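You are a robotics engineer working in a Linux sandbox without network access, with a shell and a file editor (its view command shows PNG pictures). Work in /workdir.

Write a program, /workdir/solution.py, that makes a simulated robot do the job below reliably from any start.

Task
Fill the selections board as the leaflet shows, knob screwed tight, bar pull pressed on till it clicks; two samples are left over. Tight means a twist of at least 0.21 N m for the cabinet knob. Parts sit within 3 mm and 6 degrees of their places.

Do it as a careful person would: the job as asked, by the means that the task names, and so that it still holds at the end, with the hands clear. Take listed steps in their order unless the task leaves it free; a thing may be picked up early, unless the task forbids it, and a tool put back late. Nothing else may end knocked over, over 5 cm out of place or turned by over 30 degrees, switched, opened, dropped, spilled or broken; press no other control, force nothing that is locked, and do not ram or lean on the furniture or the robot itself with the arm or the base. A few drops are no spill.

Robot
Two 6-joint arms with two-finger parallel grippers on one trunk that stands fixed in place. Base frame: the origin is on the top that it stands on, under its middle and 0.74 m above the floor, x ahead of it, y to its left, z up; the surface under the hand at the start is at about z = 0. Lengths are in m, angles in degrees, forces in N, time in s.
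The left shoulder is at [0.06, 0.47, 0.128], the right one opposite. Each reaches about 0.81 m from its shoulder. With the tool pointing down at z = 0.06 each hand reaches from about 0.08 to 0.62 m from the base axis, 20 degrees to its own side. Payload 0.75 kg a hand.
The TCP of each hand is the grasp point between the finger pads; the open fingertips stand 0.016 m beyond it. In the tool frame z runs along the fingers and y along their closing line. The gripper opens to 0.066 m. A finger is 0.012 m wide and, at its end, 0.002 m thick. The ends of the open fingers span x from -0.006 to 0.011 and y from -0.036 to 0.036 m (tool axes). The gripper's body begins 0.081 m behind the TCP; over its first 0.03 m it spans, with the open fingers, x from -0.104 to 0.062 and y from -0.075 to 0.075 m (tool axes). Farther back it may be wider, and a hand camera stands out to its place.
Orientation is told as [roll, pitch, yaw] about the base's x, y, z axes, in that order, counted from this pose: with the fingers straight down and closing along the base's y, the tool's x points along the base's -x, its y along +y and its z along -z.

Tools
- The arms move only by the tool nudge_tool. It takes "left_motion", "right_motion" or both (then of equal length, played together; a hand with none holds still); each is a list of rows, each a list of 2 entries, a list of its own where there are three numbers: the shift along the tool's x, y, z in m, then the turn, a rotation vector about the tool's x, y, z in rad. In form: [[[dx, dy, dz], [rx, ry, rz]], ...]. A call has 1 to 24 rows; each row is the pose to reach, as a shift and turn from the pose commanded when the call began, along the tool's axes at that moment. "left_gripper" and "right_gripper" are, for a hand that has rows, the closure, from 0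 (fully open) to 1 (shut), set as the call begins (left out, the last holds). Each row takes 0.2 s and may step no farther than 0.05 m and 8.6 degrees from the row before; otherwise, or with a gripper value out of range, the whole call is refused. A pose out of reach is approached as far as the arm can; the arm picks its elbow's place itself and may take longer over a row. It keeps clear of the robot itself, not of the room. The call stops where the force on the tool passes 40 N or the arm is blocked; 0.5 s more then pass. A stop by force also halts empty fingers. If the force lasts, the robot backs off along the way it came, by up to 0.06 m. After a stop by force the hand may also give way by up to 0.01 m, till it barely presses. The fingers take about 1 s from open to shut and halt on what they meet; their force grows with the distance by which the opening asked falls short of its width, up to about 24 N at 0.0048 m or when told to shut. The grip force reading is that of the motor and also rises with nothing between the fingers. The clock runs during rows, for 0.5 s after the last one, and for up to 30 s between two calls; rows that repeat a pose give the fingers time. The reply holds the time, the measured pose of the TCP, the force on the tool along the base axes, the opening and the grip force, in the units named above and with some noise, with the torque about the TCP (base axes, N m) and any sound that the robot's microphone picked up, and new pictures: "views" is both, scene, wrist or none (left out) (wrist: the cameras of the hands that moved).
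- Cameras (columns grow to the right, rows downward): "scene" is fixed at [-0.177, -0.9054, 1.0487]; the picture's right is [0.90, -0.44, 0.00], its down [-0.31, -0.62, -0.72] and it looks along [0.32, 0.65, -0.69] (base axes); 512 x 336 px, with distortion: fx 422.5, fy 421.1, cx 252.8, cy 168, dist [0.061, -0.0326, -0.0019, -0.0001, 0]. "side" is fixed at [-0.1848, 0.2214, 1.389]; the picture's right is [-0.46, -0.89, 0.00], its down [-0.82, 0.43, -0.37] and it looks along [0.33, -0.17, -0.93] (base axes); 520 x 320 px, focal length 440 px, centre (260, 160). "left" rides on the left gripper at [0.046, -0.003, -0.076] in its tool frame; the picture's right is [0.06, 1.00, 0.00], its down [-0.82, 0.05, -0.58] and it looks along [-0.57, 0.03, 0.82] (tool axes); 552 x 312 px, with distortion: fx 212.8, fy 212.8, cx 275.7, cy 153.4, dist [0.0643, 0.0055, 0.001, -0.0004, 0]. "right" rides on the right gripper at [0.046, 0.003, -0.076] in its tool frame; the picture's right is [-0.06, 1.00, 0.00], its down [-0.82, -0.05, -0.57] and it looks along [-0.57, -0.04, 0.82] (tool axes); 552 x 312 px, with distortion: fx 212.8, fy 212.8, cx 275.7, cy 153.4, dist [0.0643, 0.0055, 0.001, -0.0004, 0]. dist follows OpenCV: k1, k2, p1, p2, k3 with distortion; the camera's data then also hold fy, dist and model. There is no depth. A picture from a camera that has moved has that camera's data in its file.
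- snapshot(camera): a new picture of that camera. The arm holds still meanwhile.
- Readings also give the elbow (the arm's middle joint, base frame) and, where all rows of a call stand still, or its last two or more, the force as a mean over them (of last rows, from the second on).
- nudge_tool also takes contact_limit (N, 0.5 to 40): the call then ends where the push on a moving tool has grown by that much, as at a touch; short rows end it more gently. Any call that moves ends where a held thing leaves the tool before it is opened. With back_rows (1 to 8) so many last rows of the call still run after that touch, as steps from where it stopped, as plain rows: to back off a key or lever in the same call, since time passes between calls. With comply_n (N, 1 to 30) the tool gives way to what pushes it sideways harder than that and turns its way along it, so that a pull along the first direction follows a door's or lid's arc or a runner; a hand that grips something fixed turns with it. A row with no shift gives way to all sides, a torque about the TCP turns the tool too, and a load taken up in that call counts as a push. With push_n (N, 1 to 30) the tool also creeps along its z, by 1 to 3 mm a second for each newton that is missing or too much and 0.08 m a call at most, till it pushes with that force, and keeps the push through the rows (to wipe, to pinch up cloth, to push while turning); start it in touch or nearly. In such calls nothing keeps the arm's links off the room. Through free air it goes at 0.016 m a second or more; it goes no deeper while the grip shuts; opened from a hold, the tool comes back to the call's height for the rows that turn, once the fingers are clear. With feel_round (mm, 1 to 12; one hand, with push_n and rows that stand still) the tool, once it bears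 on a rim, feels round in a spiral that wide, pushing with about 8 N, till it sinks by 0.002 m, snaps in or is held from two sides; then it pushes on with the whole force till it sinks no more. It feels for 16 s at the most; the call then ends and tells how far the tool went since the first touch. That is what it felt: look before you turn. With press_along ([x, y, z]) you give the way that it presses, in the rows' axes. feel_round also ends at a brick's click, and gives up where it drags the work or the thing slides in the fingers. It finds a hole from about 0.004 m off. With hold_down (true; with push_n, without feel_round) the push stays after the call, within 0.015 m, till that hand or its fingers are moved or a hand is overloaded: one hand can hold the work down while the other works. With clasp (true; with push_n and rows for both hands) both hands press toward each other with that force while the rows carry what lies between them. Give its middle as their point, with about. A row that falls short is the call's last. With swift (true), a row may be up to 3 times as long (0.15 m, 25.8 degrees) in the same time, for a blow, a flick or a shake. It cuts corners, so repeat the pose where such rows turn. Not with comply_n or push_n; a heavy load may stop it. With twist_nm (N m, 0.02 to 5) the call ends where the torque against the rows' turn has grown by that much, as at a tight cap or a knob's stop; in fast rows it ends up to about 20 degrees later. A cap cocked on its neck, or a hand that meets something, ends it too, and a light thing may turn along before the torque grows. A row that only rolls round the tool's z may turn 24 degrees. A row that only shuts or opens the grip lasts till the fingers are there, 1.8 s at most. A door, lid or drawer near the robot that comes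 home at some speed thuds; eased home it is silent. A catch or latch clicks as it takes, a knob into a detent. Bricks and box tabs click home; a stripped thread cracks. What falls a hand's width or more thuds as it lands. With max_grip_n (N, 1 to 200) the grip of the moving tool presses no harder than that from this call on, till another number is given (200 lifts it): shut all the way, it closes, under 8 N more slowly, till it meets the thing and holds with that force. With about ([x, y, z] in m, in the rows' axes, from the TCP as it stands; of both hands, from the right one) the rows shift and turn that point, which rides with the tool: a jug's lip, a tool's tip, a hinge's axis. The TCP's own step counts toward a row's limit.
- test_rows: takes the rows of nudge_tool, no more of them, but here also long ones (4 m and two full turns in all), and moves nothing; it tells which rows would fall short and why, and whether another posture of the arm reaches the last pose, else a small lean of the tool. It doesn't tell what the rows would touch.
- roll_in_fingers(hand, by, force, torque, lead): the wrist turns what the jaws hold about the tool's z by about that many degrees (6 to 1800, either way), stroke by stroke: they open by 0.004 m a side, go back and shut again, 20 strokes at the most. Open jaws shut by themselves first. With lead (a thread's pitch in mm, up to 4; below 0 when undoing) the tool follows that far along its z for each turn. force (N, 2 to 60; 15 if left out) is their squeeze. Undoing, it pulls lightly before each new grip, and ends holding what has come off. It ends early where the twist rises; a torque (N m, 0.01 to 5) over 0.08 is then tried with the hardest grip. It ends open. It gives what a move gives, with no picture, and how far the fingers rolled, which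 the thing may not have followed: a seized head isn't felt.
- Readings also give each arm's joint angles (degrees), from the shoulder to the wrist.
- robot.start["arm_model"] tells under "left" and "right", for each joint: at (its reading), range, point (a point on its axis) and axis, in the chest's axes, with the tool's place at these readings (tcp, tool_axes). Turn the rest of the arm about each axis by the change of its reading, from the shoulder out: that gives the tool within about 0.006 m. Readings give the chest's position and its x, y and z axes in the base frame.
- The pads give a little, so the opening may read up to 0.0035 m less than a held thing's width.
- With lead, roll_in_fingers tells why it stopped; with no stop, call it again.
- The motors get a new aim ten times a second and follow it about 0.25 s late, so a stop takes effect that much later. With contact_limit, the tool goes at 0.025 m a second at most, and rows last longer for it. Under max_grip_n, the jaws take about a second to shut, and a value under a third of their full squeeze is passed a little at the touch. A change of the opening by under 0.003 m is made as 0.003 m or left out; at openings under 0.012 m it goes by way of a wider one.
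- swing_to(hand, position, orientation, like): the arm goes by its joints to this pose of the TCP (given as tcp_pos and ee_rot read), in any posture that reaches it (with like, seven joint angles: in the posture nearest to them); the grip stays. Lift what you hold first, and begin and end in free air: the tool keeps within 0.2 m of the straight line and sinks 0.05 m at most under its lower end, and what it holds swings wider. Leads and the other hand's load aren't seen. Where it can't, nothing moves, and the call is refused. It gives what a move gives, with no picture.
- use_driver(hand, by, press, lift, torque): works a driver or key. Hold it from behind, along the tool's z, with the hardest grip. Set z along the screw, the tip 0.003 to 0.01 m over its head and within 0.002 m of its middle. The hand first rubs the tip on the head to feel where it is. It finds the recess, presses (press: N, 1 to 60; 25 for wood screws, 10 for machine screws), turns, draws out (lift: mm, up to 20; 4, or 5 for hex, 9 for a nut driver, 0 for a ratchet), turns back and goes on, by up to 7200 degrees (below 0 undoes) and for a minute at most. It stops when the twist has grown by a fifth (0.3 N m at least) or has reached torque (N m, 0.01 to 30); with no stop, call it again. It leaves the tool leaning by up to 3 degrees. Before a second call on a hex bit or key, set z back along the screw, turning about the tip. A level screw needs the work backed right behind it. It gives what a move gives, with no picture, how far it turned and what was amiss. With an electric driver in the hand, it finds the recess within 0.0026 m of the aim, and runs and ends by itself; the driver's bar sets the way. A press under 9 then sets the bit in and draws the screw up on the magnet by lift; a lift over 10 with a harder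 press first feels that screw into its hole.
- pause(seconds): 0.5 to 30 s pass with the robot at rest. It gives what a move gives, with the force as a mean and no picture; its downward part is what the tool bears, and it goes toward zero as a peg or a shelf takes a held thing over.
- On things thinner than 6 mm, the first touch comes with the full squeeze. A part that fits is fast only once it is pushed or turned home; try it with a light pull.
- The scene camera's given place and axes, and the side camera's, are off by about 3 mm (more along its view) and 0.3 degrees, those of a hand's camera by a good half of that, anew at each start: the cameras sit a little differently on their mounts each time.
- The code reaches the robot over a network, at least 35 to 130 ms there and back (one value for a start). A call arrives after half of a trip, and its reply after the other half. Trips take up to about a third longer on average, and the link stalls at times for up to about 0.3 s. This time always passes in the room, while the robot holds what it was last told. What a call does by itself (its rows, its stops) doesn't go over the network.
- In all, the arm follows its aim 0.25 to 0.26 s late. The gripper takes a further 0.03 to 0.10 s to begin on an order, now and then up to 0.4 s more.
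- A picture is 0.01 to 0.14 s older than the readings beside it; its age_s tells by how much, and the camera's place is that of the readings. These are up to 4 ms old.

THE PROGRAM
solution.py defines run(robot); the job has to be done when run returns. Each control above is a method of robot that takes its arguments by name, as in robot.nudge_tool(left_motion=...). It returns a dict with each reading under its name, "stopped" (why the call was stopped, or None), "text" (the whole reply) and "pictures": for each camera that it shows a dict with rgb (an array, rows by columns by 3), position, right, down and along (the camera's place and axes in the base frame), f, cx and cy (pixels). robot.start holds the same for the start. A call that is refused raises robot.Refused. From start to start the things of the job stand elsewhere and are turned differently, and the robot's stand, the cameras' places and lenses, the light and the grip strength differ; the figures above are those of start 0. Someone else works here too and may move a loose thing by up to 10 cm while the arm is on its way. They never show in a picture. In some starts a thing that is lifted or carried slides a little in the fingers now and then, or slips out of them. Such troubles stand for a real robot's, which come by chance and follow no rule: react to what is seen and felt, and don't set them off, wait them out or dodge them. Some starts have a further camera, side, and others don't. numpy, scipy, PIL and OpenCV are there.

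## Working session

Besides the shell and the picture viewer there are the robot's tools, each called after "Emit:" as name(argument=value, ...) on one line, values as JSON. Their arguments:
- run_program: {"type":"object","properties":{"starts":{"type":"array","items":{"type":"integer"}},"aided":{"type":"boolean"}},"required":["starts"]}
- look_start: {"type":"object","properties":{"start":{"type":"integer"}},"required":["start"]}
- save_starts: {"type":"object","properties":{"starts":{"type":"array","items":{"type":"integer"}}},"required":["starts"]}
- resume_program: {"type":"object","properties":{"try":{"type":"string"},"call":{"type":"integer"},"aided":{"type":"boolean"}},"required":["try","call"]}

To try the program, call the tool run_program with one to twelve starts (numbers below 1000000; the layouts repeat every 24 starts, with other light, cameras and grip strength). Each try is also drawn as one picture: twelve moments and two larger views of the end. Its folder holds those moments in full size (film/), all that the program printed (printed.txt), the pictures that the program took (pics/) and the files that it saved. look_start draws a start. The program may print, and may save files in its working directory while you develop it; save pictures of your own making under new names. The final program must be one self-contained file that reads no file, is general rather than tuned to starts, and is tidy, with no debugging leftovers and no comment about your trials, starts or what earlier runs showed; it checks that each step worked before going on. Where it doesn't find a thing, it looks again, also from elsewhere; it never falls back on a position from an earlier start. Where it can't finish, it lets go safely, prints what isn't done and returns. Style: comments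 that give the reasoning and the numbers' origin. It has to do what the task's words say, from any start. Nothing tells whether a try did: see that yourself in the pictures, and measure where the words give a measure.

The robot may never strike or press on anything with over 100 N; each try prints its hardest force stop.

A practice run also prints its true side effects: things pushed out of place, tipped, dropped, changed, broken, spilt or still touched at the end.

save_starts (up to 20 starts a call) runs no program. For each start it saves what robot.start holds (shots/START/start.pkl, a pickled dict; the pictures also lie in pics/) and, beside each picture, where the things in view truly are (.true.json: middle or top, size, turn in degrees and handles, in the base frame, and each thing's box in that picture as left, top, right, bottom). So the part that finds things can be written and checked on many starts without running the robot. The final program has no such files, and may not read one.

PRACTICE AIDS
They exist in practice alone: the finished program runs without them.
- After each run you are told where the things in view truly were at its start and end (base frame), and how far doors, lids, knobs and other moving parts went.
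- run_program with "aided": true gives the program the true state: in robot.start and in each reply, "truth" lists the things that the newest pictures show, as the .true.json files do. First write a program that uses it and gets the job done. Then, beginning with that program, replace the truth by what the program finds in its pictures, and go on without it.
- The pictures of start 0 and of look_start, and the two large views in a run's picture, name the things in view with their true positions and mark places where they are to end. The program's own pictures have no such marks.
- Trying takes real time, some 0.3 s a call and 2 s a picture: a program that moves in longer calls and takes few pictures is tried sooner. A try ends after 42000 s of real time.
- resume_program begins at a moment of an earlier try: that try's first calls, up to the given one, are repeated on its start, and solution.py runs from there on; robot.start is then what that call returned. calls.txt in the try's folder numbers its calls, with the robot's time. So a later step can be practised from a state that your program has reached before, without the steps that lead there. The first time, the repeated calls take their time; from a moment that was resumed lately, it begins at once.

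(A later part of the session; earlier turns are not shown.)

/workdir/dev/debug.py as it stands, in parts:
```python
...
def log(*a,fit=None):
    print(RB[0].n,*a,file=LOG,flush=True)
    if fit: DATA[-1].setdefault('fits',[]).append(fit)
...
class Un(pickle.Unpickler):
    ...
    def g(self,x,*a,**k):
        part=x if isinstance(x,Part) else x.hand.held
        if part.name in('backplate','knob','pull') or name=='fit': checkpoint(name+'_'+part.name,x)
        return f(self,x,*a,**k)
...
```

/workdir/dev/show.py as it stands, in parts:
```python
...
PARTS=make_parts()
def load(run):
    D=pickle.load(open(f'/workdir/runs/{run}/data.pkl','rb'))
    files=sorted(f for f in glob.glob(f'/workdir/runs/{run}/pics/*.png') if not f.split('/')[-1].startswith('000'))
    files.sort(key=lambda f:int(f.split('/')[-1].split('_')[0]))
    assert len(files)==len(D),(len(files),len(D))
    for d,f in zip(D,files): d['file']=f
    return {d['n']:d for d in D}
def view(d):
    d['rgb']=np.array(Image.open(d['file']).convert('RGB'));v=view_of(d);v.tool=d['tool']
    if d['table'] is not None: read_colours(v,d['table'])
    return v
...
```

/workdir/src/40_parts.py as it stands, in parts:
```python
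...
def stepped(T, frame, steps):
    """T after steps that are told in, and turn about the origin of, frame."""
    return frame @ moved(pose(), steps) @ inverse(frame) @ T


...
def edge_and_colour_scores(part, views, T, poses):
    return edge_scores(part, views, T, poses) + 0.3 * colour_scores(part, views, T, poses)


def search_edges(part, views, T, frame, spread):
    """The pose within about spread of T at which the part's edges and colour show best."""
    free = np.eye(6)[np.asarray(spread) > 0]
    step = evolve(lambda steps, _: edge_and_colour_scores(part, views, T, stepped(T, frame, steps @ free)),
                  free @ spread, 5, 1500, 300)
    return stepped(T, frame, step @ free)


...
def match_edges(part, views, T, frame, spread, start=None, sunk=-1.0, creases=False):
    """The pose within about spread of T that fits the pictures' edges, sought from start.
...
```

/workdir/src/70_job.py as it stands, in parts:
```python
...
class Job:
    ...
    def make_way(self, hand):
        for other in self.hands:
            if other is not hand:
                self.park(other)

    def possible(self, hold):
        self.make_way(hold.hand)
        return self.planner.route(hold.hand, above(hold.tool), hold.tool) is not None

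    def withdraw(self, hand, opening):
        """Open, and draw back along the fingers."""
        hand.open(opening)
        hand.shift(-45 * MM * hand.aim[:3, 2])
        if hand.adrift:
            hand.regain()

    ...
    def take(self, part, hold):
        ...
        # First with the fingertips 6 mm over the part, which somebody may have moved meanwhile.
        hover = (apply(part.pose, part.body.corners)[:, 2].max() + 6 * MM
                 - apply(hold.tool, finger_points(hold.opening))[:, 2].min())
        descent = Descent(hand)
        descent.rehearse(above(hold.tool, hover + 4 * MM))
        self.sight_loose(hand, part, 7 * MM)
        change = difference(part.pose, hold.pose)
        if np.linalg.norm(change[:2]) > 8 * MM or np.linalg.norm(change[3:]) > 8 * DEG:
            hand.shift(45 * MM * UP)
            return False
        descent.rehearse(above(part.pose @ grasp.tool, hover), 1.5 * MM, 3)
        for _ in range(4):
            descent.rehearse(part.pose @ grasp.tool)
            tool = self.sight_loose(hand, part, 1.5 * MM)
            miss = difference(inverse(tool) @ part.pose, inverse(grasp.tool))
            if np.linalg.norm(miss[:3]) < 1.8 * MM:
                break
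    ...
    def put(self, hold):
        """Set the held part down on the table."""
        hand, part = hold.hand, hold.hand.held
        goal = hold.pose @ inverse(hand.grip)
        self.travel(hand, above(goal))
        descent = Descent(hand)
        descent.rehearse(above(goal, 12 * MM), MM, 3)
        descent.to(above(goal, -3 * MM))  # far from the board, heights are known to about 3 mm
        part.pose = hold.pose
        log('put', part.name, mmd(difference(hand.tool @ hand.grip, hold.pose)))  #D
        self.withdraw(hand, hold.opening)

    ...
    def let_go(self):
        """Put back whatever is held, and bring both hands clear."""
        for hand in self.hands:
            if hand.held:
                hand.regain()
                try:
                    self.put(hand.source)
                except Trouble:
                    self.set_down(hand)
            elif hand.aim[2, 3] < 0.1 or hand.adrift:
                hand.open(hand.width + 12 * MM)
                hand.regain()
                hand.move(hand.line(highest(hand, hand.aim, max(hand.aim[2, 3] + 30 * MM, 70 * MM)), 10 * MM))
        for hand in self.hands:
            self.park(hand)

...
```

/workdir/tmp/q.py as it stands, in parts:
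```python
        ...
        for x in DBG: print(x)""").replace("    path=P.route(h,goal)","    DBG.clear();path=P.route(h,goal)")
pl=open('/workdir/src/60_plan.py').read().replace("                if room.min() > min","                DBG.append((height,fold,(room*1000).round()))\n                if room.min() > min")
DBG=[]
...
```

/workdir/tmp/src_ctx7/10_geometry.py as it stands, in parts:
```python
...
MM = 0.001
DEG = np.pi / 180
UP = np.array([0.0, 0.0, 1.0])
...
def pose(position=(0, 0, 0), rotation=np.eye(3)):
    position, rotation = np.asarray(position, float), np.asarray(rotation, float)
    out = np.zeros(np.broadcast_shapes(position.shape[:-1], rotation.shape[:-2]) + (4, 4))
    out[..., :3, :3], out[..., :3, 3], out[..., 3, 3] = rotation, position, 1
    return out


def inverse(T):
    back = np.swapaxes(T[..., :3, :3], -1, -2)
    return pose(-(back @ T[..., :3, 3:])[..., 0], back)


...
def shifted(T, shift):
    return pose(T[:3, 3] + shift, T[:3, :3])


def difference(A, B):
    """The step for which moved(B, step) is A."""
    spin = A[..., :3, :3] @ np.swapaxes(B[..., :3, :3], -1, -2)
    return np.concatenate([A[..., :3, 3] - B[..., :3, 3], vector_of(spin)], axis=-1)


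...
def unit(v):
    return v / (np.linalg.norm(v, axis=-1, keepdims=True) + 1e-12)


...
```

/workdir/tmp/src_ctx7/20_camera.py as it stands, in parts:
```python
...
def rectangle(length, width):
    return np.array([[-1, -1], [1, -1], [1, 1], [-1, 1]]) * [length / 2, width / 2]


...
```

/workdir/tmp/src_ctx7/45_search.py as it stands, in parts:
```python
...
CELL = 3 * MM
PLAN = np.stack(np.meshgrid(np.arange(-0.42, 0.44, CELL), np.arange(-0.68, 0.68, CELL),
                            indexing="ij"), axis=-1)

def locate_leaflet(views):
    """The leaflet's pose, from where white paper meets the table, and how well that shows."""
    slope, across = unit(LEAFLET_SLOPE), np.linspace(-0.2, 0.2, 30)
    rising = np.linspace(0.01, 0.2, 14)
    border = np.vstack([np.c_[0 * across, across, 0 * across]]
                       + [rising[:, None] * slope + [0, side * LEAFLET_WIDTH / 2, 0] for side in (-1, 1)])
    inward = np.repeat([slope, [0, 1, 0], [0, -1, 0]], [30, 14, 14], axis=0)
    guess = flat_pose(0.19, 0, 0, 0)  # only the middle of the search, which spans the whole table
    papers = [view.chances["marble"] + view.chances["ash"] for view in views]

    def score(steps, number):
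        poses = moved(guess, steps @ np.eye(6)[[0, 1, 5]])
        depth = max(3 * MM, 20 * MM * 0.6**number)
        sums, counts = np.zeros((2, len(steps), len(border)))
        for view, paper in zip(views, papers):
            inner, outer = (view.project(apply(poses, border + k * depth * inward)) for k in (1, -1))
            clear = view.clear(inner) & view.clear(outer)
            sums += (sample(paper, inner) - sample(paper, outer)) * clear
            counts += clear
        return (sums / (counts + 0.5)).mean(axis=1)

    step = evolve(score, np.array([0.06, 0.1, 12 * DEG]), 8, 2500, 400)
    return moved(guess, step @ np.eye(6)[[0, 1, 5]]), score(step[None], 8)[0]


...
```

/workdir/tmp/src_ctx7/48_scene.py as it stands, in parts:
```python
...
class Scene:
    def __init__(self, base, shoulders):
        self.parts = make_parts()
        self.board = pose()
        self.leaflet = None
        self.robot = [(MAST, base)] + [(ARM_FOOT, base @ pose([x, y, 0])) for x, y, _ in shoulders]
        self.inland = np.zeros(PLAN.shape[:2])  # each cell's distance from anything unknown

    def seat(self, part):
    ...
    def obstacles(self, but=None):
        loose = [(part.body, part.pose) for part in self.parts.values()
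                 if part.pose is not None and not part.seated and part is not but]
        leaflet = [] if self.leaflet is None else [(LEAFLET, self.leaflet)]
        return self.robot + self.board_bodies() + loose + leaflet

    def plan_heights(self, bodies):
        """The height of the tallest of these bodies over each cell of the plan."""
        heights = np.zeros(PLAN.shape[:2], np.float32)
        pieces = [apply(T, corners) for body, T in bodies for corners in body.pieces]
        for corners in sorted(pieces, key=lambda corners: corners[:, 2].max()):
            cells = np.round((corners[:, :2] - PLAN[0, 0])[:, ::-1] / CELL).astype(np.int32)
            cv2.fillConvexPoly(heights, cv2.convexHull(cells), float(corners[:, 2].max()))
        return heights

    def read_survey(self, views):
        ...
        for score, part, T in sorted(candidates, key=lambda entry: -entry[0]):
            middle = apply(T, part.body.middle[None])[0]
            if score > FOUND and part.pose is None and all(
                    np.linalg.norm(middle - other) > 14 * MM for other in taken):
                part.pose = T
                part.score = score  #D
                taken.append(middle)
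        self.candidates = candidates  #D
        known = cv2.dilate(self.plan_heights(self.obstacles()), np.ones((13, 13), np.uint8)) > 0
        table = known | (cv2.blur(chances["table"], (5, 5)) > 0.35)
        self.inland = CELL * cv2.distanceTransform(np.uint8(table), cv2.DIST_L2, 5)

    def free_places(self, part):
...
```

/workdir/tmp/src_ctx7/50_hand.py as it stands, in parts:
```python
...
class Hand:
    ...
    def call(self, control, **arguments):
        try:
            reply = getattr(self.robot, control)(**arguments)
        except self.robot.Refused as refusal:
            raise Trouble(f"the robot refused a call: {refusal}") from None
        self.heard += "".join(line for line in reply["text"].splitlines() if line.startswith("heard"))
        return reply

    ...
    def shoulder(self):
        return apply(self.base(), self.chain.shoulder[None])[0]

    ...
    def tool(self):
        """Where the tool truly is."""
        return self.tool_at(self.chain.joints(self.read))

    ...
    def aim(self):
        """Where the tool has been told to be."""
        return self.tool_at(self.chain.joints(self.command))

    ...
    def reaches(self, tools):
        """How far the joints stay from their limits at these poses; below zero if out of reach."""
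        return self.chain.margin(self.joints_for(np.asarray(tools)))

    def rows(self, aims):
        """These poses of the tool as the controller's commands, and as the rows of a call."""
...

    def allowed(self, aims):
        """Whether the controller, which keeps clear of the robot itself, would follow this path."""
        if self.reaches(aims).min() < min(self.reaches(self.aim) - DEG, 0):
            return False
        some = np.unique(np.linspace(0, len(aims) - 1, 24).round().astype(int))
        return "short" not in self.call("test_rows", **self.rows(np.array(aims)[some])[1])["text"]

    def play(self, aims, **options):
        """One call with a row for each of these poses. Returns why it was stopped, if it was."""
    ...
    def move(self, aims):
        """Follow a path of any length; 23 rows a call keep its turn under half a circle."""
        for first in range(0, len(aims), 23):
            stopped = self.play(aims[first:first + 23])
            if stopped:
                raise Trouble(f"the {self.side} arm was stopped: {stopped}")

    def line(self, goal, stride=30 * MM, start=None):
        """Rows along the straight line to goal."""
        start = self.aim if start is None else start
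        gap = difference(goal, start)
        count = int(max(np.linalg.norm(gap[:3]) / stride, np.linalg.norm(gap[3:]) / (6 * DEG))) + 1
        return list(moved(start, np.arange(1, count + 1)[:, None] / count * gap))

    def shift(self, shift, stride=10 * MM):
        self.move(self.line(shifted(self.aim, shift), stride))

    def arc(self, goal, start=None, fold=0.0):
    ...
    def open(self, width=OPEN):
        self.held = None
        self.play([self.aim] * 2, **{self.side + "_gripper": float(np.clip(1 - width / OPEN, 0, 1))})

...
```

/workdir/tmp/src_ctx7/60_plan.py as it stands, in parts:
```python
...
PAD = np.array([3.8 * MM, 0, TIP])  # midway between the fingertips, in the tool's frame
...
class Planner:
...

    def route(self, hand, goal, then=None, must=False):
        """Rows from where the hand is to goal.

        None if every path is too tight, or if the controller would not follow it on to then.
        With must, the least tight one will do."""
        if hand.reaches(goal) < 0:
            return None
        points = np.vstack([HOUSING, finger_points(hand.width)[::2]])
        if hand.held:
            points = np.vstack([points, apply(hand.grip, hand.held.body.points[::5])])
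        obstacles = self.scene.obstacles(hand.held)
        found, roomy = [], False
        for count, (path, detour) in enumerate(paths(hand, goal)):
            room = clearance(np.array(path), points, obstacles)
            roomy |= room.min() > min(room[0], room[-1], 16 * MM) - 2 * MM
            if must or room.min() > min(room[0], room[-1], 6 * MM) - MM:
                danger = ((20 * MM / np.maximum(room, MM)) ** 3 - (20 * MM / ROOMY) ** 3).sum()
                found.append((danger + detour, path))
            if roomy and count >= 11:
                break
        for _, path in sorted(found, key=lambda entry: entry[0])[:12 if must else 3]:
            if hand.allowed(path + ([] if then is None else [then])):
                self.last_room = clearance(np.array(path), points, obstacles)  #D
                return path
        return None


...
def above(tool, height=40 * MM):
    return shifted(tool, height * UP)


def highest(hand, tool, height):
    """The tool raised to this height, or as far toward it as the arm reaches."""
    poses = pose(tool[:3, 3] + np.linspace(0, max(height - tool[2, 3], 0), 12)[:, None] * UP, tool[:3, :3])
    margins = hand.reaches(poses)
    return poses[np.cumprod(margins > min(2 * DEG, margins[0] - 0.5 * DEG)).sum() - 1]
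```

View /workdir/tmp/a.png

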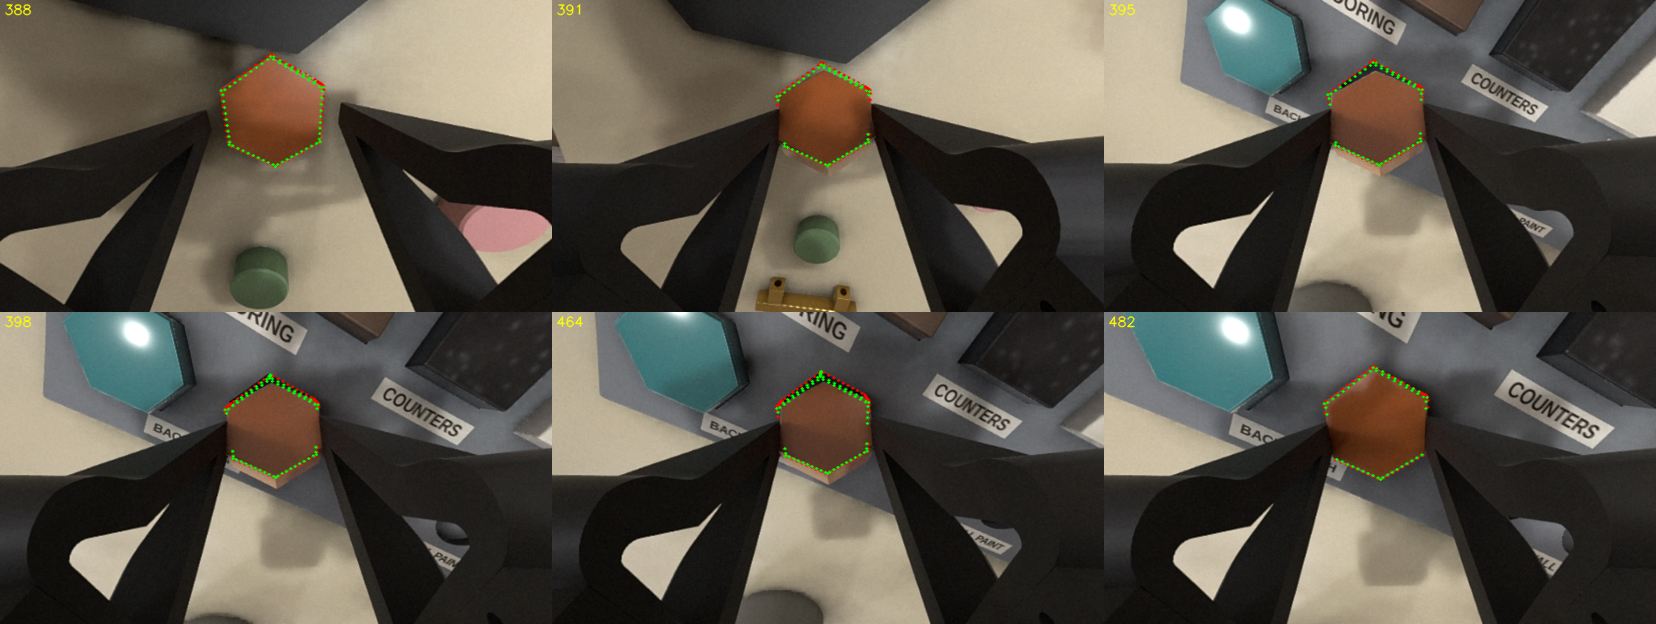

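```bash
cd /workdir && awk '$1>=204 && $1<=219' runs/027_start38/moves.txt | cut -c1-110; awk '$1>=305 && $1<=311 || $1>=386 && $1<=391' runs/027_start24/moves.txt | cut -c1-130; cat > tmp/m1.py <<'E'
import re,glob,numpy as np,collections
M=collections.defaultdict(list)
for f in sorted(glob.glob('/workdir/runs/02[467]_*/log.txt')):
    name=None
    for l in open(f):
        w=l.split()
        if len(w)>2 and w[1]=='take': name=w[2]
        if len(w)>2 and w[1]=='held':
            a=[np.array(x.split(),float) for x in re.findall(r'\[([^\]]*)\]',l)]
            M[name].append((a[1].max(),a[2].max(),a[0][4],np.hypot(a[0][0],a[0][2]),f.split('/')[-2]+':'+w[0]))
for k,v in M.items():
    a=np.array([x[:4] for x in v]);print(k,len(v),'merit',np.percentile(a[:,0],[0,5,50]).round(2),'share',np.percentile(a[:,1],[0,5,50]).round(2),'rot',np.percentile(abs(a[:,2]),[50,95,100]),'shift',np.percentile(a[:,3],[50,95,100]).round(1),min(v)[-1])
E
python3 tmp/m1.py
```

```text
204 320.1 nudge l 2 {} [0.376, -0.0066, 0.0429] [-5.2, 6.3, 9.8] 0.0443 []
205 321.1 nudge l 2 {} [0.376, -0.0066, 0.0428] [1.4, -2.5, 13.5] 0.0443 []
207 322.8 nudge l 3 {} [0.3761, -0.0065, 0.0427] [-4.9, 2.6, 9.0] 0.0443 []
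208 324.0 nudge l 3 {} [0.3761, -0.0065, 0.0427] [0.7, -3.2, 7.0] 0.0443 []
209 325.2 nudge l 3 {} [0.3762, -0.0045, 0.0428] [-6.5, 4.7, 1.0] 0.0443 []
210 326.4 nudge l 3 {} [0.3762, -0.0044, 0.0429] [-0.2, -2.9, 3.6] 0.0443 []
211 327.6 nudge l 3 {} [0.3762, -0.0044, 0.0429] [3.9, -10.2, 2.5] 0.0443 []
212 328.8 nudge l 3 {} [0.3763, -0.0043, 0.0429] [-4.2, 1.0, -4.2] 0.0443 []
213 329.9 nudge l 3 {} [0.3763, -0.0042, 0.043] [-4.6, 2.1, -5.5] 0.0443 []
214 331.1 nudge l 3 {} [0.3764, -0.0042, 0.043] [-5.2, 2.4, -4.5] 0.0443 []
215 332.3 nudge l 3 {} [0.3766, -0.0043, 0.0435] [2.2, -7.6, -2.6] 0.0443 []
216 333.5 nudge l 3 {} [0.3771, -0.0042, 0.044] [6.9, -13.9, -3.7] 0.0443 []
217 334.7 nudge l 3 {} [0.377, -0.0041, 0.0442] [-0.2, -3.8, -6.0] 0.0443 []
218 335.9 nudge l 3 {} [0.3771, -0.0041, 0.0458] [8.5, -16.2, -2.1] 0.0443 []
219 339.9 nudge l 17 {} [0.3774, -0.0098, 0.0509] [0.0, -1.4, 2.8] 0.0443 []
305 498.7 nudge r 17 {} [0.1973, -0.4323, 0.0265] [1.7, -0.8, 5.2] 0.0598 []
307 500.6 nudge r 3 {'max_grip_n': 200, 'right_gripper': 1.0} [0.1968, -0.4321, 0.0251] [3.1, 1.6, 7.7] 0.0409 []
308 502.2 nudge r 5 {} [0.1923, -0.4342, 0.0653] [-1.0, -0.1, -8.0] 0.042 []
311 503.8 nudge r 23 {} [0.1921, -0.4341, 0.0681] [3.3, 0.5, -1.3] 0.0 ['stopped in row 1 (right hand): the held thing left the to
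386 603.6 nudge r 17 {} [0.1943, -0.4316, 0.0383] [0.5, 0.6, 6.0] 0.0598 []
387 607.4 nudge r 16 {} [0.1948, -0.4318, 0.0253] [1.4, 0.3, 5.0] 0.0598 []
389 609.5 nudge r 3 {'max_grip_n': 200, 'right_gripper': 1.0} [0.1944, -0.4317, 0.0252] [0.7, 1.0, 5.0] 0.0409 []
390 611.1 nudge r 5 {} [0.1905, -0.4337, 0.064] [0.6, 1.6, -7.0] 0.0409 []
backplate 94 merit [0.84 0.87 0.94] share [0.83 0.88 0.94] rot [0.25 4.14 4.8 ] shift [0.8 1.8 2.4] 024_start2:147
knob 98 merit [0.72 0.8  0.85] share [0.72 0.83 0.9 ] rot [0.2  1.83 4.5 ] shift [1.4 5.8 6.2] 024_start2:173
pull 87 merit [0.82 0.83 0.86] share [0.83 0.87 0.92] rot [1.7 5.  7. ] shift [1.5 2.8 3.3] 024_start2:392
oak 79 merit [0.86 0.89 0.96] share [0.76 0.86 0.9 ] rot [0.4  1.89 3.  ] shift [1.3 3.4 3.6] 027_start24:111
walnut 71 merit [0.77 0.81 0.86] share [0.81 0.87 0.9 ] rot [0.6  4.55 5.1 ] shift [1.9 2.8 3. ] 027_start26:145
marble 89 merit [0.63 0.72 0.85] share [0.66 0.79 0.92] rot [ 1.2  9.9 12.3] shift [1.3 5.6 7.5] 026_start8:185
granite 77 merit [0.51 0.55 0.64] share [0.49 0.63 0.8 ] rot [1.1 3.4 4.4] shift [1.2 3.7 5.3] 027_start24:229
teal 72 merit [0.85 0.88 0.93] share [0.45 0.55 0.88] rot [0.9   2.845 3.4  ] shift [0.6 3.1 3.4] 027_start29:281
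orange 96 merit [0.6  0.62 0.91] share [0.44 0.49 0.96] rot [1.3   4.225 6.4  ] shift [ 1.7 11.5 11.7] 027_start24:424
green 59 merit [0.78 0.8  0.85] share [0.75 0.82 0.97] rot [0.3 2.2 3.4] shift [0.9 3.5 4. ] 027_start38:441
blue 63 merit [0.57 0.7  0.79] share [0.4  0.71 0.94] rot [0.5  4.79 5.4 ] shift [0.8 4.2 4.5] 026_start4:485
yellow 64 merit [0.77 0.8  0.86] share [0.78 0.9  1.  ] rot [0.4   2.085 3.5  ] shift [1.3 3.1 3.2] 027_start29:445
```

```bash
cd /workdir && for f in runs/02[1-7]_*/log.txt; do r=$(dirname $f); grep -E "TROUBLE.*slipped" $f | while read n rest; do echo "== $r $n $rest" | cut -c1-120; awk -v n=$n '$1<=n' $r/moves.txt | grep -v test_rows | tail -3 | cut -c1-170; done; done 2>/dev/null | head -80; grep -lE "take orange" runs/*_start0/log.txt
```

```text
== runs/021_start7 540 TROUBLE the backplate has slipped out of the fingers T[  34. -122.   35.] y-153.0 t180
536 914.9 nudge r 3 {'max_grip_n': 200, 'right_gripper': 1.0} [0.1355, 0.0016, 0.0191] [0.1, 4.7, 7.7] 0.0326 []
537 916.5 nudge r 5 {} [0.1353, -0.0023, 0.0454] [0.2, 3.6, -7.3] 0.0323 []
540 921.6 nudge r 19 {} [0.3436, -0.0989, 0.0779] [-3.2, -4.8, -2.0] 0.0 ['stopped in row 19 (right hand): the held thing left the tool; the commanded pose is now the mea
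== runs/022_start12 702 TROUBLE the pull has slipped out of the fingers T[ 110. -243.    7.] y75.0 t90
699 1411.2 nudge r 16 {} [0.3846, -0.2438, 0.019] [1.8, 1.8, 3.6] 0.0309 []
701 1412.7 nudge r 3 {'max_grip_n': 200, 'right_gripper': 1.0} [0.3844, -0.2436, 0.0186] [2.7, 2.2, 6.2] 0.0126 []
702 1414.7 nudge r 5 {} [0.3802, -0.2465, 0.0487] [-3.3, -1.7, -1.1] 0.0 ['stopped in row 5 (right hand): the held thing left the tool; the commanded pose is now the meas
== runs/022_start5 164 TROUBLE the knob has slipped out of the fingers T[  24. -103.   56.] y-86.0 t0
162 260.6 nudge r 17 {} [0.343, -0.1145, 0.0734] [0.6, 0.0, 4.1] 0.03 []
163 262.2 nudge r 5 {} [0.3434, -0.1147, 0.0726] [0.5, 0.3, 17.5] 0.0295 []
164 263.9 nudge r 17 {} [0.3413, -0.117, 0.1117] [-2.4, -2.1, -1.6] 0.0 ['stopped in row 4 (right hand): the held thing left the tool; the commanded pose is now the measu
== runs/022_start9 143 TROUBLE the knob has slipped out of the fingers T[ -28. -450.   15.] y-30.0 t0
140 212.5 nudge r 16 {} [0.2334, -0.4641, 0.0284] [1.0, 0.7, 4.5] 0.0515 []
142 214.2 nudge r 3 {'max_grip_n': 200, 'right_gripper': 1.0} [0.233, -0.4642, 0.0278] [-4.1, 0.4, 9.0] 0.0306 []
143 216.1 nudge r 5 {} [0.2283, -0.4662, 0.0627] [0.8, 0.5, 2.3] 0.0 ['stopped in row 5 (right hand): the held thing left the tool; the commanded pose is now the measured
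== runs/022_start9 526 TROUBLE the knob has slipped out of the fingers T[  19. -122.   55.] y-119.0 t0
523 767.1 nudge r 17 {} [0.2745, -0.1373, 0.0745] [1.4, 0.3, 4.5] 0.0506 []
525 768.9 nudge r 3 {'max_grip_n': 200, 'right_gripper': 1.0} [0.2728, -0.1362, 0.0741] [0.4, 0.8, 6.3] 0.0301 []
526 770.9 nudge r 5 {} [0.2728, -0.1405, 0.1027] [1.9, 0.3, 0.5] 0.0 ['stopped in row 5 (right hand): the held thing left the tool; the commanded pose is now the measured
== runs/024_start12 145 TROUBLE the knob has slipped out of the fingers T[  66. -318.   15.] y-15.0 t0
142 201.8 nudge r 16 {} [0.3778, -0.3248, 0.0278] [1.8, 0.2, 5.0] 0.0519 []
144 203.5 nudge r 3 {'max_grip_n': 200, 'right_gripper': 1.0} [0.3774, -0.3254, 0.0268] [-2.7, -0.9, 2.5] 0.0303 []
145 205.5 nudge r 5 {} [0.3735, -0.3259, 0.0622] [2.0, 0.6, 1.3] 0.0 ['stopped in row 5 (right hand): the held thing left the tool; the commanded pose is now the measured
== runs/026_start10 850 TROUBLE the pull has slipped out of the fingers T[  97. -324.    7.] y178.0 t90
847 1581.7 nudge r 16 {} [0.3865, -0.3287, 0.0204] [2.4, 1.7, 4.2] 0.031 []
849 1583.5 nudge r 3 {'max_grip_n': 200, 'right_gripper': 1.0} [0.3864, -0.3287, 0.02] [3.4, -0.1, 6.6] 0.0122 []
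850 1585.6 nudge r 5 {} [0.38, -0.3284, 0.0557] [2.4, 1.2, 0.4] 0.0 ['stopped in row 5 (right hand): the held thing left the tool; the commanded pose is now the measured 
== runs/026_start4 787 TROUBLE the pull has slipped out of the fingers T[-308. -199.    7.] y26.0 t90
784 1362.5 nudge r 3 {'max_grip_n': 200, 'right_gripper': 1.0} [0.0276, -0.2188, 0.0175] [-0.2, 2.1, 5.4] 0.0127 []
785 1364.0 nudge r 5 {} [0.0271, -0.224, 0.0552] [-1.1, -1.4, -7.1] 0.0116 []
787 1365.2 nudge r 23 {} [0.0271, -0.2235, 0.0583] [-0.8, -1.0, -0.3] 0.0 ['stopped in row 1 (right hand): the held thing left the tool; the commanded pose is now the mea
== runs/026_start4 890 TROUBLE the pull has slipped out of the fingers T[ 125. -321.   17.] y-87.0 t0
887 1515.3 nudge r 17 {} [0.4227, -0.3283, 0.0385] [0.7, 0.7, 4.0] 0.0305 []
889 1517.0 nudge r 3 {'max_grip_n': 200, 'right_gripper': 1.0} [0.4222, -0.3278, 0.038] [-0.3, -1.2, 4.7] 0.0122 []
890 1519.0 nudge r 5 {} [0.4178, -0.3298, 0.0703] [-3.8, -1.4, -1.5] 0.0 ['stopped in row 5 (right hand): the held thing left the tool; the commanded pose is now the meas
== runs/026_start6 148 TROUBLE the walnut has slipped out of the fingers T[-53. 234.  10.] y-79.0 t0
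144 217.1 nudge l 3 {'max_grip_n': 200, 'left_gripper': 1.0} [0.2559, 0.2257, 0.0266] [3.5, -2.4, 5.2] 0.0451 []
145 218.7 nudge l 5 {} [0.2525, 0.2291, 0.0623] [0.7, -0.9, -7.5] 0.0451 []
148 221.5 nudge l 14 {} [0.2729, 0.1945, 0.109] [-0.7, 0.9, 0.1] 0.0 ['stopped in row 6 (left hand): the held thing left the tool; the commanded pose is now the measured 
== runs/027_start24 311 TROUBLE the orange has slipped out of the fingers
307 500.6 nudge r 3 {'max_grip_n': 200, 'right_gripper': 1.0} [0.1968, -0.4321, 0.0251] [3.1, 1.6, 7.7] 0.0409 []
308 502.2 nudge r 5 {} [0.1923, -0.4342, 0.0653] [-1.0, -0.1, -8.0] 0.042 []
311 503.8 nudge r 23 {} [0.1921, -0.4341, 0.0681] [3.3, 0.5, -1.3] 0.0 ['stopped in row 1 (right hand): the held thing left the tool; the commanded pose is now the measur
== runs/027_start26 232 TROUBLE the granite has slipped out of the fingers
228 359.6 nudge l 17 {} [0.3128, 0.0306, 0.0487] [1.2, -0.2, 6.4] 0.0442 []
230 363.9 nudge l 17 {} [0.3102, 0.0311, 0.0512] [0.2, 0.2, 3.3] 0.0442 []
232 366.4 nudge l 17 {} [0.3315, 0.0455, 0.0887] [1.4, -3.4, 0.4] 0.0 ['stopped in row 6 (left hand): the held thing left the tool; the commanded pose is now the measured
runs/020_start0/log.txt
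```

```bash
cd /workdir && cat tmp/p.py; sed -n 1,12p dev/layouts.py | cut -c1-200; cat tmp/h2.py; cat tmp/s3.py
```

```text
exec(open('/workdir/dev/layouts.py').read().split("if __name__")[0])
class FakeRobot:
    class Refused(Exception): pass
    def __init__(s,st): s.start=st
    def test_rows(s,**k): return dict(text='every row is in reach')
ORDER=list(RECESSES)+['backplate','knob','pull']
def lean_of(T): return np.degrees(np.arccos(-T[2,2]))*np.sign(-T[2,0]+1e-9)
def goto(P,h,goal):
    path=P.route(h,goal)
    if path is None: print('   NO ROUTE');m=-1
    else: m=P.last_room[2:-2].min() if len(P.last_room)>4 else 0.04
    h.command=h.chain.forward(h.joints_for(goal));return m
import os;THR=float(os.environ.get("THR",3))
for n in [int(a) for a in sys.argv[1:]] or range(24):
    S,B,st,T=scene_of(n);rb=FakeRobot(st);H=[Hand(rb,s) for s in('left','right')]
    for h in H: h.base_guess=pose(-B);h.command=pose([0.34,np.sign(h.chain.shoulder[1])*0.42,0.25],TOOL_DOWN)
    P=Planner(S,H);out=[];t0=time.time()
    for name in ORDER:
        p=S.parts[name]
        for leg in range(4):
            try: a,b,final=P.next_move(p,lambda h:True)
            except Trouble as e: out.append(f'\n  !!! {e}\n');break
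            h=a.hand;h.width=a.opening;m1=goto(P,h,above(a.tool));h.held=p;h.grip=inverse(a.grasp.tool);m2=goto(P,h,above(b.tool));h.held=None
            if a.cost>THR or not final or min(m1,m2)<0.012: out.append(f"{name}:{h.side[0]} c{a.cost:.1f} l{lean_of(a.tool):.0f} o{(a.opening-p.width)*500:.0f}"+('' if final else f' ->{(b.pose[:2,3]*1000).round()}')+(f' room{m1*1000:.0f},{m2*1000:.0f}' if min(m1,m2)<0.012 else ''))
            p.pose=b.pose
            if final: break
        p.seated=True
    print(n,round(time.time()-t0),'; '.join(out),flush=True)
exec(open('/workdir/dev/load.py').read())
import json
def layout(n):
    T={}
    for f in glob.glob(f'/workdir/shots/{n}/pics/*.true.json'):
        for t in json.load(open(f))['things']: T[short(t['name'])]=t
    return T
def start_of(n): return pickle.load(open(f'/workdir/shots/{n}/start.pkl','rb'))
def scene_of(n):
    T=layout(n);B=np.array(T['board']['centre'])*[1,1,0]
    st=start_of(n);sh=[Chain(st,s).shoulder for s in('left','right')]
    S=Scene(pose(-B),sh)
exec(open('/workdir/dev/show.py').read().split("if __name__")[0])
def mmd(d): return np.r_[d[:3]*1000,d[3:]/DEG].round(1)
class H: pass
out=[]
def log(*a,**k): out.append((a[1],a[2],a[3]))
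names=sys.argv[2:]
for run in sys.argv[1].split(','):
    D=load(run);last=None;h=H();old=[]
    def flush():
        if out:
            g=np.array([o[0] for o in out]);sh=np.array([o[1] for o in out]);o=np.array(old)
            print(run[4:],last,len(g),'mean',g.mean(0)[[0,2,4]].round(1),'sd',g.std(0)[[0,2,4]].round(1),'old',o.mean(0)[[0,2,4]].round(1),o.std(0)[[0,2,4]].round(1),'m',sh.max(1).mean().round(2),''.join(map(str,(sh[:,1]>sh[:,0]+.02)*1)))
            if '-v' in names:
                for (a,b,c),x in zip(out,old): print('    ',a[[0,2,4]],b,c,x[[0,2,4]])
        out.clear();old.clear()
    for n,d in D.items():
        if d['held']!=last:
            flush();h.first_grip=h.grip=d['first_grip']
        last=d['held']
        if last is None or (last not in names and 'all' not in names): continue
        h.held=PARTS[last];Job.sight_held(None,h,view(d))
        old.append(mmd(difference(inverse(d['tool'])@d['fits'][0][1],d['first_grip'])))
    flush()
exec(open('/workdir/tmp/s2.py').read().split("if __name__=='__main__':\n  for")[0])
for run in sys.argv[1:]:
    L=open(f'/workdir/runs/{run}/log.txt').read().split('\n')
    for j,(n,V,base) in enumerate(surveys(run)):
        if j>2: break
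        old=[l for l in L if l.startswith(f'{n} survey [')][0]
        old={k:np.array(v.split(),float) for k,v in re.findall(r'(\w+):\[([^\]]*)\]',old)}
        S=scene_for(V,base);t=time.time();S.read_survey([view(d) for d in V]);o=[]
        for k,p in S.parts.items():
            if p.seated: continue
            if p.pose is None: o.append(k+':MISSING');continue
            c=[(s,T) for s,q,T in S.candidates if q is p];same=[np.linalg.norm(T[:2,3]-p.pose[:2,3])<0.02 for s,T in c]
            rank=same.index(True);other=max([s for (s,T),m in zip(c,same) if not m],default=0)
            gap=np.linalg.norm(p.pose[:2,3]*1000-old[k][:2]) if k in old else 999
            if gap>3 or p.score<1.45 or rank>1 or other>p.score-0.35: o.append(f'{k}:{p.score:.2f}/{other:.2f} r{rank}'+(f' GAP{gap:.0f}' if gap>3 else ''))
        print(run,n,len(V),round(time.time()-t),*o,flush=True)
```

```bash
cd /workdir && sed -n 12,40p dev/layouts.py | cut -c1-220; python3 - <<'E'
def sub(p,a,b,n=1):
    s=open(p).read();assert s.count(a)==n,(p,a,s.count(a));open(p,'w').write(s.replace(a,b))
P='src/48_scene.py'
sub(P,'''        self.inland = np.zeros(PLAN.shape[:2])  # each cell's distance from anything unknown
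''','''        self.footholds = []  # where things have been seen to stand on the table
        self.inland = np.zeros(PLAN.shape[:2])  # each cell's distance from anything but sure table
''')
sub(P,'''            cells = np.round((corners[:, :2] - PLAN[0, 0])[:, ::-1] / CELL).astype(np.int32)
            cv2.fillConvexPoly(heights, cv2.convexHull(cells), float(corners[:, 2].max()))
''','''            paint_hull(heights, corners, corners[:, 2].max())
''')
sub(P,'''        known = cv2.dilate(self.plan_heights(self.obstacles()), np.ones((13, 13), np.uint8)) > 0
        table = known | (cv2.blur(chances["table"], (5, 5)) > 0.35)
        self.inland = CELL * cv2.distanceTransform(np.uint8(table), cv2.DIST_L2, 5)
''','''        self.map_table(chances["table"])

    def map_table(self, chance):
        """The floor can have the table's colour, so the table is sure only between what stands on it."""
        self.footholds += [T[:3, 3] for _, T in self.obstacles()]
        between = np.zeros(PLAN.shape[:2], np.uint8)
        paint_hull(between, np.array(self.footholds), 1)
        known = cv2.dilate(self.plan_heights(self.obstacles()), np.ones((13, 13), np.uint8)) > 0
        table = known | (cv2.blur(chance, (5, 5)) > 0.35)
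        self.inland = between * CELL * cv2.distanceTransform(np.uint8(table), cv2.DIST_L2, 5)
''')
P='src/45_search.py'
sub(P,'''def locate_leaflet(views):''','''def paint_hull(plan, points, value):
    cells = np.round((points[:, :2] - PLAN[0, 0])[:, ::-1] / CELL).astype(np.int32)
    cv2.fillConvexPoly(plan, cv2.convexHull(cells), float(value))


def locate_leaflet(views):''')
P='src/50_hand.py'
sub(P,'''    def allowed(self, aims):
        """Whether the controller, which keeps clear of the robot itself, would follow this path."""
        if self.reaches(aims).min() < min(self.reaches(self.aim) - DEG, 0):
            return False
        some = np.unique(np.linspace(0, len(aims) - 1, 24).round().astype(int))
        return "short" not in self.call("test_rows", **self.rows(np.array(aims)[some])[1])["text"]
''','''    def allowed(self, path, then):
        """Whether the controller, which keeps clear of the robot itself, would go along path and on."""
        if self.reaches([*path, *then]).min() < min(self.reaches(self.aim) - DEG, 0):
            return False
        some = np.unique(np.linspace(0, len(path) - 1, 24 - len(then)).round().astype(int))
        return "short" not in self.call("test_rows", **self.rows([*np.array(path)[some], *then])[1])["text"]
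''')
sub(P,'''    def shift(self, shift, stride=10 * MM):
        self.move(self.line(shifted(self.aim, shift), stride))
''','''    def lift(self, way=UP):
        """Rise by 45 mm. As friction turns round, the tool swerves 4 to 6 mm toward the shoulder."""
        start = shifted(self.aim, 4 * MM * unit((self.aim[:3, 3] - self.shoulder) * [1, 1, 0]))
        if self.reaches(shifted(start, 45 * MM * way)) < 0:
            start = self.aim
        self.move(self.line(shifted(start, 45 * MM * way), 10 * MM, start))
''')
P='src/60_plan.py'
sub(P,'''    def route(self, hand, goal, then=None, must=False):''','''    def route(self, hand, goal, then=(), must=False):''')
sub(P,'''would not follow it on to then.''','''would not go on to the poses then.''')
sub(P,'''hand.allowed(path + ([] if then is None else [then]))''','''hand.allowed(path, then)''')
P='src/70_job.py'
sub(P,'''        self.make_way(hold.hand)
        return self.planner.route(hold.hand, above(hold.tool), hold.tool) is not None
''','''        """Whether the hand can get to a hold, and to the poses round it that an approach may aim at."""
        self.make_way(hold.hand)
        around = [shifted(hold.tool, [x, y, -3 * MM]) for x, y in rectangle(7 * MM, 7 * MM)]
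        return self.planner.route(hold.hand, above(hold.tool), around) is not None
''')
sub(P,'''        hand.shift(-45 * MM * hand.aim[:3, 2])''','''        hand.lift(-hand.aim[:3, 2])''')
sub(P,'''hand.shift(45 * MM * UP)''','''hand.lift()''',2)
sub(P,'''        goal = hold.pose @ inverse(hand.grip)
''','''        goal = hold.pose @ inverse(hand.first_grip)  # if it has slid, the table sets it right again
''')
sub(P,'''                hand.move(hand.line(highest(hand, hand.aim, max(hand.aim[2, 3] + 30 * MM, 70 * MM)), 10 * MM))''',
'''                hand.play(hand.line(highest(hand, hand.aim, max(hand.aim[2, 3] + 30 * MM, 70 * MM)), 10 * MM))''')
E
grep -n "\.shift(" src/* dev/debug.py
```

```text
    S=Scene(pose(-B),sh)
    for k,p in S.parts.items():
        if k in T: p.pose=true_pose(p,T[k],B)
    c=np.array(T['leaflet']['centre'])-B
    S.leaflet=flat_pose(c[0],c[1],0,(T['leaflet']['yaw']+90)*DEG)@pose([-0.0965,0,0])
    S.inland=np.minimum(0.59-abs(PLAN[...,1]),np.minimum(0.41-PLAN[...,0],PLAN[...,0]+B[0]+0.05))
    return S,B,st,T
def plot(S,extra=(),scale=330):
    im=np.full((int(0.9*scale),int(1.4*scale),3),235,np.uint8)
    def px(P): return np.round(np.c_[(0.7-P[:,1])*scale,(0.45-P[:,0])*scale]).astype(np.int32)
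    cv2.polylines(im,[px(np.array([[0.41,0.59],[0.41,-0.59],[-0.5,-0.59],[-0.5,0.59]]))],True,(150,150,150))
    col=dict(oak=(220,160,80),walnut=(110,60,30),marble=(255,255,255),granite=(20,20,20),ash=(150,150,150),teal=(0,140,140),orange=(240,100,0),green=(60,160,60),blue=(30,60,200),yellow=(240,220,0),pink=(240,130,170),back
    for body,T in S.robot+S.board_bodies()[:2]+[(LEAFLET,S.leaflet)]:
        for c in body.pieces: cv2.polylines(im,[cv2.convexHull(px(apply(T,c)))],True,(80,80,80))
    for k,p in S.parts.items():
        if p.pose is not None:
            for c in p.body.pieces: cv2.fillConvexPoly(im,cv2.convexHull(px(apply(p.pose,c))),col[k])
    for body,T in extra:
        for c in body.pieces: cv2.polylines(im,[cv2.convexHull(px(apply(T,c)))],True,(255,0,255))
    return im
if __name__=='__main__':
    ims=[]
    for n in range(24):
        S,B,st,T=scene_of(n);ims.append(plot(S));print(n,B[:2],[k for k,p in S.parts.items() if p.pose is None],T['leaflet']['yaw'],np.round(np.array(T['leaflet']['centre'])-B,3)[:2],[np.round(Chain(st,s).shoulder,3) for
    mont(ims,'/workdir/tmp/a.png',4)
```

```bash
cd /workdir && cat > tmp/h3.py <<'E'
exec(open('/workdir/dev/show.py').read().split("if __name__")[0])
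import collections
def mmd(d): return np.r_[d[:3]*1000,d[3:]/DEG].round(1)
R=collections.defaultdict(list);t0=time.time();cnt=0
for run in sys.argv[1:]:
    D=load(run);k=0
    for n,d in D.items():
        if not d['held'] or not d.get('fits'): continue
        k+=1
        if k%2 and not(run=='027_start24' and d['held']=='orange'): continue
        part=PARTS[d['held']];v=view(d);T=d['fits'][0][1];m0=edge_and_colour_scores(part,[v],T,T[None])[0]
        if m0>0.85: continue
        pads=v.tool@pose(PAD-4*MM*UP);ex=v.tool@d['first_grip'];best=(0,)
        sp=np.array([3*MM,0,3*MM,0,8*DEG,0])
        for s in(-30,30):
            F=search_edges(part,[v],stepped(ex,pads,[0,0,0,0,s*DEG,0]),pads,sp)
            F,sh=match_edges(part,[v],F,pads,np.array([2*MM,0.5*MM,2*MM,0.5*DEG,3*DEG,0.7*DEG]))
            m=edge_and_colour_scores(part,[v],F,F[None])[0];g=mmd(difference(inverse(v.tool)@F,d['first_grip']))
            if abs(g[4])>18 and m>best[0]: best=(m,g[[0,2,4]],sh)
        R[part.name].append((round(best[0]-m0,2),round(m0,2),run,n,*best[1:]));cnt+=1
for k,v in R.items():
    v.sort(key=lambda x:-x[0]);print(k,len(v),*v[:3 if k!='orange' else 30],sep='\n   ')
print((time.time()-t0)/cnt)
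E
(python3 tmp/h3.py 027_start24 027_start25 027_start29 026_start4 026_start8 > tmp/o1.txt &  python3 tmp/h3.py 027_start35 027_start38 026_start3 026_start6 026_start10 > tmp/o2.txt; wait); cat tmp/o1.txt tmp/o2.txt | sed 's/np.float[0-9]*//g; s/array//g' | cut -c1-120
```

```text
walnut
   7
   ((-0.77), (0.77), '027_start24', 161)
   ((-0.8), (0.8), '027_start24', 153)
   ((-0.82), (0.82), '027_start25', 154)
marble
   4
   ((-0.18), (0.79), '026_start4', 261, ([ -6.8,  -2.1, -26.9]), (0.6037735849056604))
   ((-0.21), (0.84), '027_start24', 183, ([ -6.9,  -3.8, -28.5]), (0.660377358490566))
   ((-0.21), (0.77), '026_start8', 185, ([ -5.9,  -9.7, -38.1]), (0.5737704918032787))
granite
   16
   ((-0.05), (0.67), '027_start25', 226, ([ 1.4, -7.2, 26.1]), (0.75))
   ((-0.05), (0.63), '026_start4', 300, ([ -7.1,  -8.5, -21.6]), (0.6792452830188679))
   ((-0.06), (0.56), '027_start24', 231, ([ -7.2,  -7. , -18.5]), (0.6037735849056604))
orange
   28
   ((0.18), (0.6), '027_start24', 404, ([-11.9,  -0.9, -46.5]), (1.0))
   ((0.17), (0.61), '027_start24', 416, ([-11.8,  -0.9, -46.3]), (1.0))
   ((0.16), (0.62), '027_start24', 456, ([-11.6,  -1. , -45.8]), (1.0))
   ((0.14), (0.6), '027_start24', 424, ([-11.9,  -0.8, -46.1]), (1.0))
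   ((0.14), (0.63), '027_start24', 462, ([-11.7,  -1. , -45.8]), (0.9791666666666666))
   ((0.13), (0.67), '027_start24', 414, ([-11.8,  -0.9, -46.1]), (1.0))
   ((0.13), (0.64), '027_start24', 458, ([-11.6,  -1. , -45.9]), (1.0))
   ((0.13), (0.61), '027_start24', 464, ([-11.7,  -1. , -45.9]), (0.9583333333333334))
   ((0.12), (0.61), '027_start24', 418, ([-11.9,  -0.8, -46.3]), (1.0))
   ((0.12), (0.64), '027_start24', 466, ([-11.7,  -0.9, -45.8]), (1.0))
   ((0.11), (0.67), '027_start24', 398, ([-11.3,  -4.4, -47. ]), (1.0))
   ((0.11), (0.65), '027_start24', 442, ([-11.8,  -0.8, -46. ]), (0.9795918367346939))
   ((0.11), (0.67), '027_start24', 460, ([-11.6,  -0.9, -45.7]), (1.0))
   ((0.11), (0.66), '027_start24', 468, ([-11.8,  -0.9, -45.9]), (1.0))
   ((0.1), (0.68), '027_start24', 395, ([-11.4,  -4.3, -46.8]), (1.0))
   ((0.1), (0.67), '027_start24', 402, ([-11.9,  -0.9, -46.3]), (1.0))
   ((0.1), (0.71), '027_start24', 412, ([-11.8,  -0.8, -46.2]), (1.0))
   ((0.1), (0.7), '027_start24', 472, ([-13.1,   3.4, -47.6]), (0.9803921568627451))
   ((0.09), (0.72), '027_start24', 400, ([-11.9,  -0.8, -46. ]), (1.0))
   ((0.09), (0.67), '027_start24', 410, ([-11.9,  -0.8, -46.3]), (0.9795918367346939))
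   ((0.09), (0.7), '027_start24', 431, ([-11.7,  -0.9, -46. ]), (1.0))
   ((0.08), (0.72), '027_start24', 433, ([-11.8,  -0.9, -45.9]), (1.0))
   ((0.06), (0.71), '027_start24', 429, ([-11.8,  -0.9, -45.8]), (1.0))
   ((0.06), (0.74), '027_start24', 435, ([-11.8,  -0.8, -45.9]), (1.0))
   ((0.06), (0.7), '027_start24', 470, ([-11.7,  -0.9, -45.7]), (1.0))
   ((0.02), (0.74), '027_start24', 391, ([-11.4,  -4. , -46.5]), (1.0))
   ((-0.19), (0.81), '026_start4', 374, ([ -6.1,  -3.3, -29.5]), (0.5128205128205128))
   ((-0.78), (0.78), '027_start29', 310)
green
   8
   ((-0.08), (0.8), '026_start4', 432, ([ -3.4,   2.2, -20.1]), (0.72))
   ((-0.11), (0.83), '026_start4', 419, ([ -4.1,  -2. , -25.4]), (0.76))
   ((-0.12), (0.83), '027_start29', 354, ([ -4.9,  -3. , -31.7]), (0.72))
blue
   15
   ((0.02), (0.57), '026_start4', 485, ([ -3.2,  -4.8, -26.4]), (0.6857142857142857))
   ((-0.0), (0.69), '026_start4', 477, ([ -6.6,  -2.7, -28. ]), (0.52))
   ((-0.02), (0.82), '026_start4', 455, ([ -5.8,  -3.2, -27.1]), (0.7777777777777778))
yellow
   8
   ((-0.1), (0.82), '027_start24', 576, ([ -4.9,  -3.1, -31.7]), (0.72))
   ((-0.12), (0.84), '027_start25', 471, ([ -4.7,  -4.3, -29. ]), (0.72))
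   ((-0.12), (0.81), '027_start29', 434, ([ -2.5,  -2.8, -19.5]), (0.68))
knob
   6
   ((-0.18), (0.85), '027_start29', 503, ([ -7. ,  -2.1, -20.1]), (0.7692307692307693))
   ((-0.18), (0.83), '027_start29', 512, ([ -6.7,  -1. , -18.9]), (0.8846153846153846))
   ((-0.19), (0.8), '026_start4', 583, ([ -7.7,  -2.7, -18.4]), (0.6923076923076923))
pull
   3
   ((-0.82), (0.82), '026_start4', 971)
   ((-0.83), (0.83), '026_start4', 977)
   ((-0.83), (0.83), '026_start4', 986)
0.297166109085083
walnut
   7
   ((-0.83), (0.83), '026_start3', 164)
   ((-0.83), (0.83), '026_start6', 246)
   ((-0.84), (0.84), '027_start35', 252)
granite
   14
   ((-0.04), (0.54), '027_start38', 310, ([ -6.8,  -9.4, -22.3]), (0.6111111111111112))
   ((-0.04), (0.63), '026_start6', 418, ([ -6.9,  -8.3, -21. ]), (0.6666666666666666))
   ((-0.05), (0.63), '027_start35', 323, ([ -5.9,  -7.2, -18.6]), (0.6363636363636364))
blue
   12
   ((-0.06), (0.74), '026_start6', 581, ([ -7.3,  -2.6, -35.1]), (0.88))
   ((-0.07), (0.77), '026_start6', 572, ([ -1.6,  -3.8, -18.9]), (0.6))
   ((-0.09), (0.82), '026_start3', 386, ([ -2.8,  -3.3, -27.1]), (0.64))
yellow
   6
   ((-0.11), (0.81), '026_start6', 603, ([ -2.2,  -1.7, -21.3]), (0.52))
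   ((-0.14), (0.83), '027_start35', 512, ([ -3.9,  -3.3, -27.9]), (0.56))
   ((-0.15), (0.85), '026_start10', 548, ([ -2.3,  -0.3, -20.8]), (0.72))
knob
   9
   ((-0.17), (0.84), '026_start10', 662, ([ -6.8,  -1.7, -18.9]), (0.8214285714285714))
   ((-0.17), (0.84), '026_start10', 666, ([ -6.8,  -1.8, -18.7]), (0.8214285714285714))
   ((-0.8), (0.8), '027_start38', 591)
marble
   5
   ((-0.21), (0.76), '026_start10', 206, ([ -7.8,  -0.9, -28. ]), (0.6727272727272727))
   ((-0.23), (0.85), '026_start3', 187, ([ -6.6,  -3.8, -28.5]), (0.39215686274509803))
   ((-0.24), (0.82), '027_start38', 264, ([ -3.6,  -5.5, -29. ]), (0.7169811320754716))
orange
   2
   ((-0.81), (0.81), '027_start38', 383)
   ((-0.85), (0.85), '026_start6', 510)
green
   9
   ((-0.08), (0.78), '027_start38', 441, ([ -7.2,  -2.9, -38.7]), (0.8888888888888888))
   ((-0.11), (0.84), '027_start38', 431, ([ -3.7,  -4.3, -30.9]), (0.64))
   ((-0.11), (0.8), '026_start6', 532, ([ -5.4,  -3.1, -34.7]), (0.68))
pull
   4
   ((-0.83), (0.83), '026_start6', 911)
   ((-0.84), (0.84), '027_start38', 800)
   ((-0.84), (0.84), '026_start6', 897)
0.3438841665492338
```

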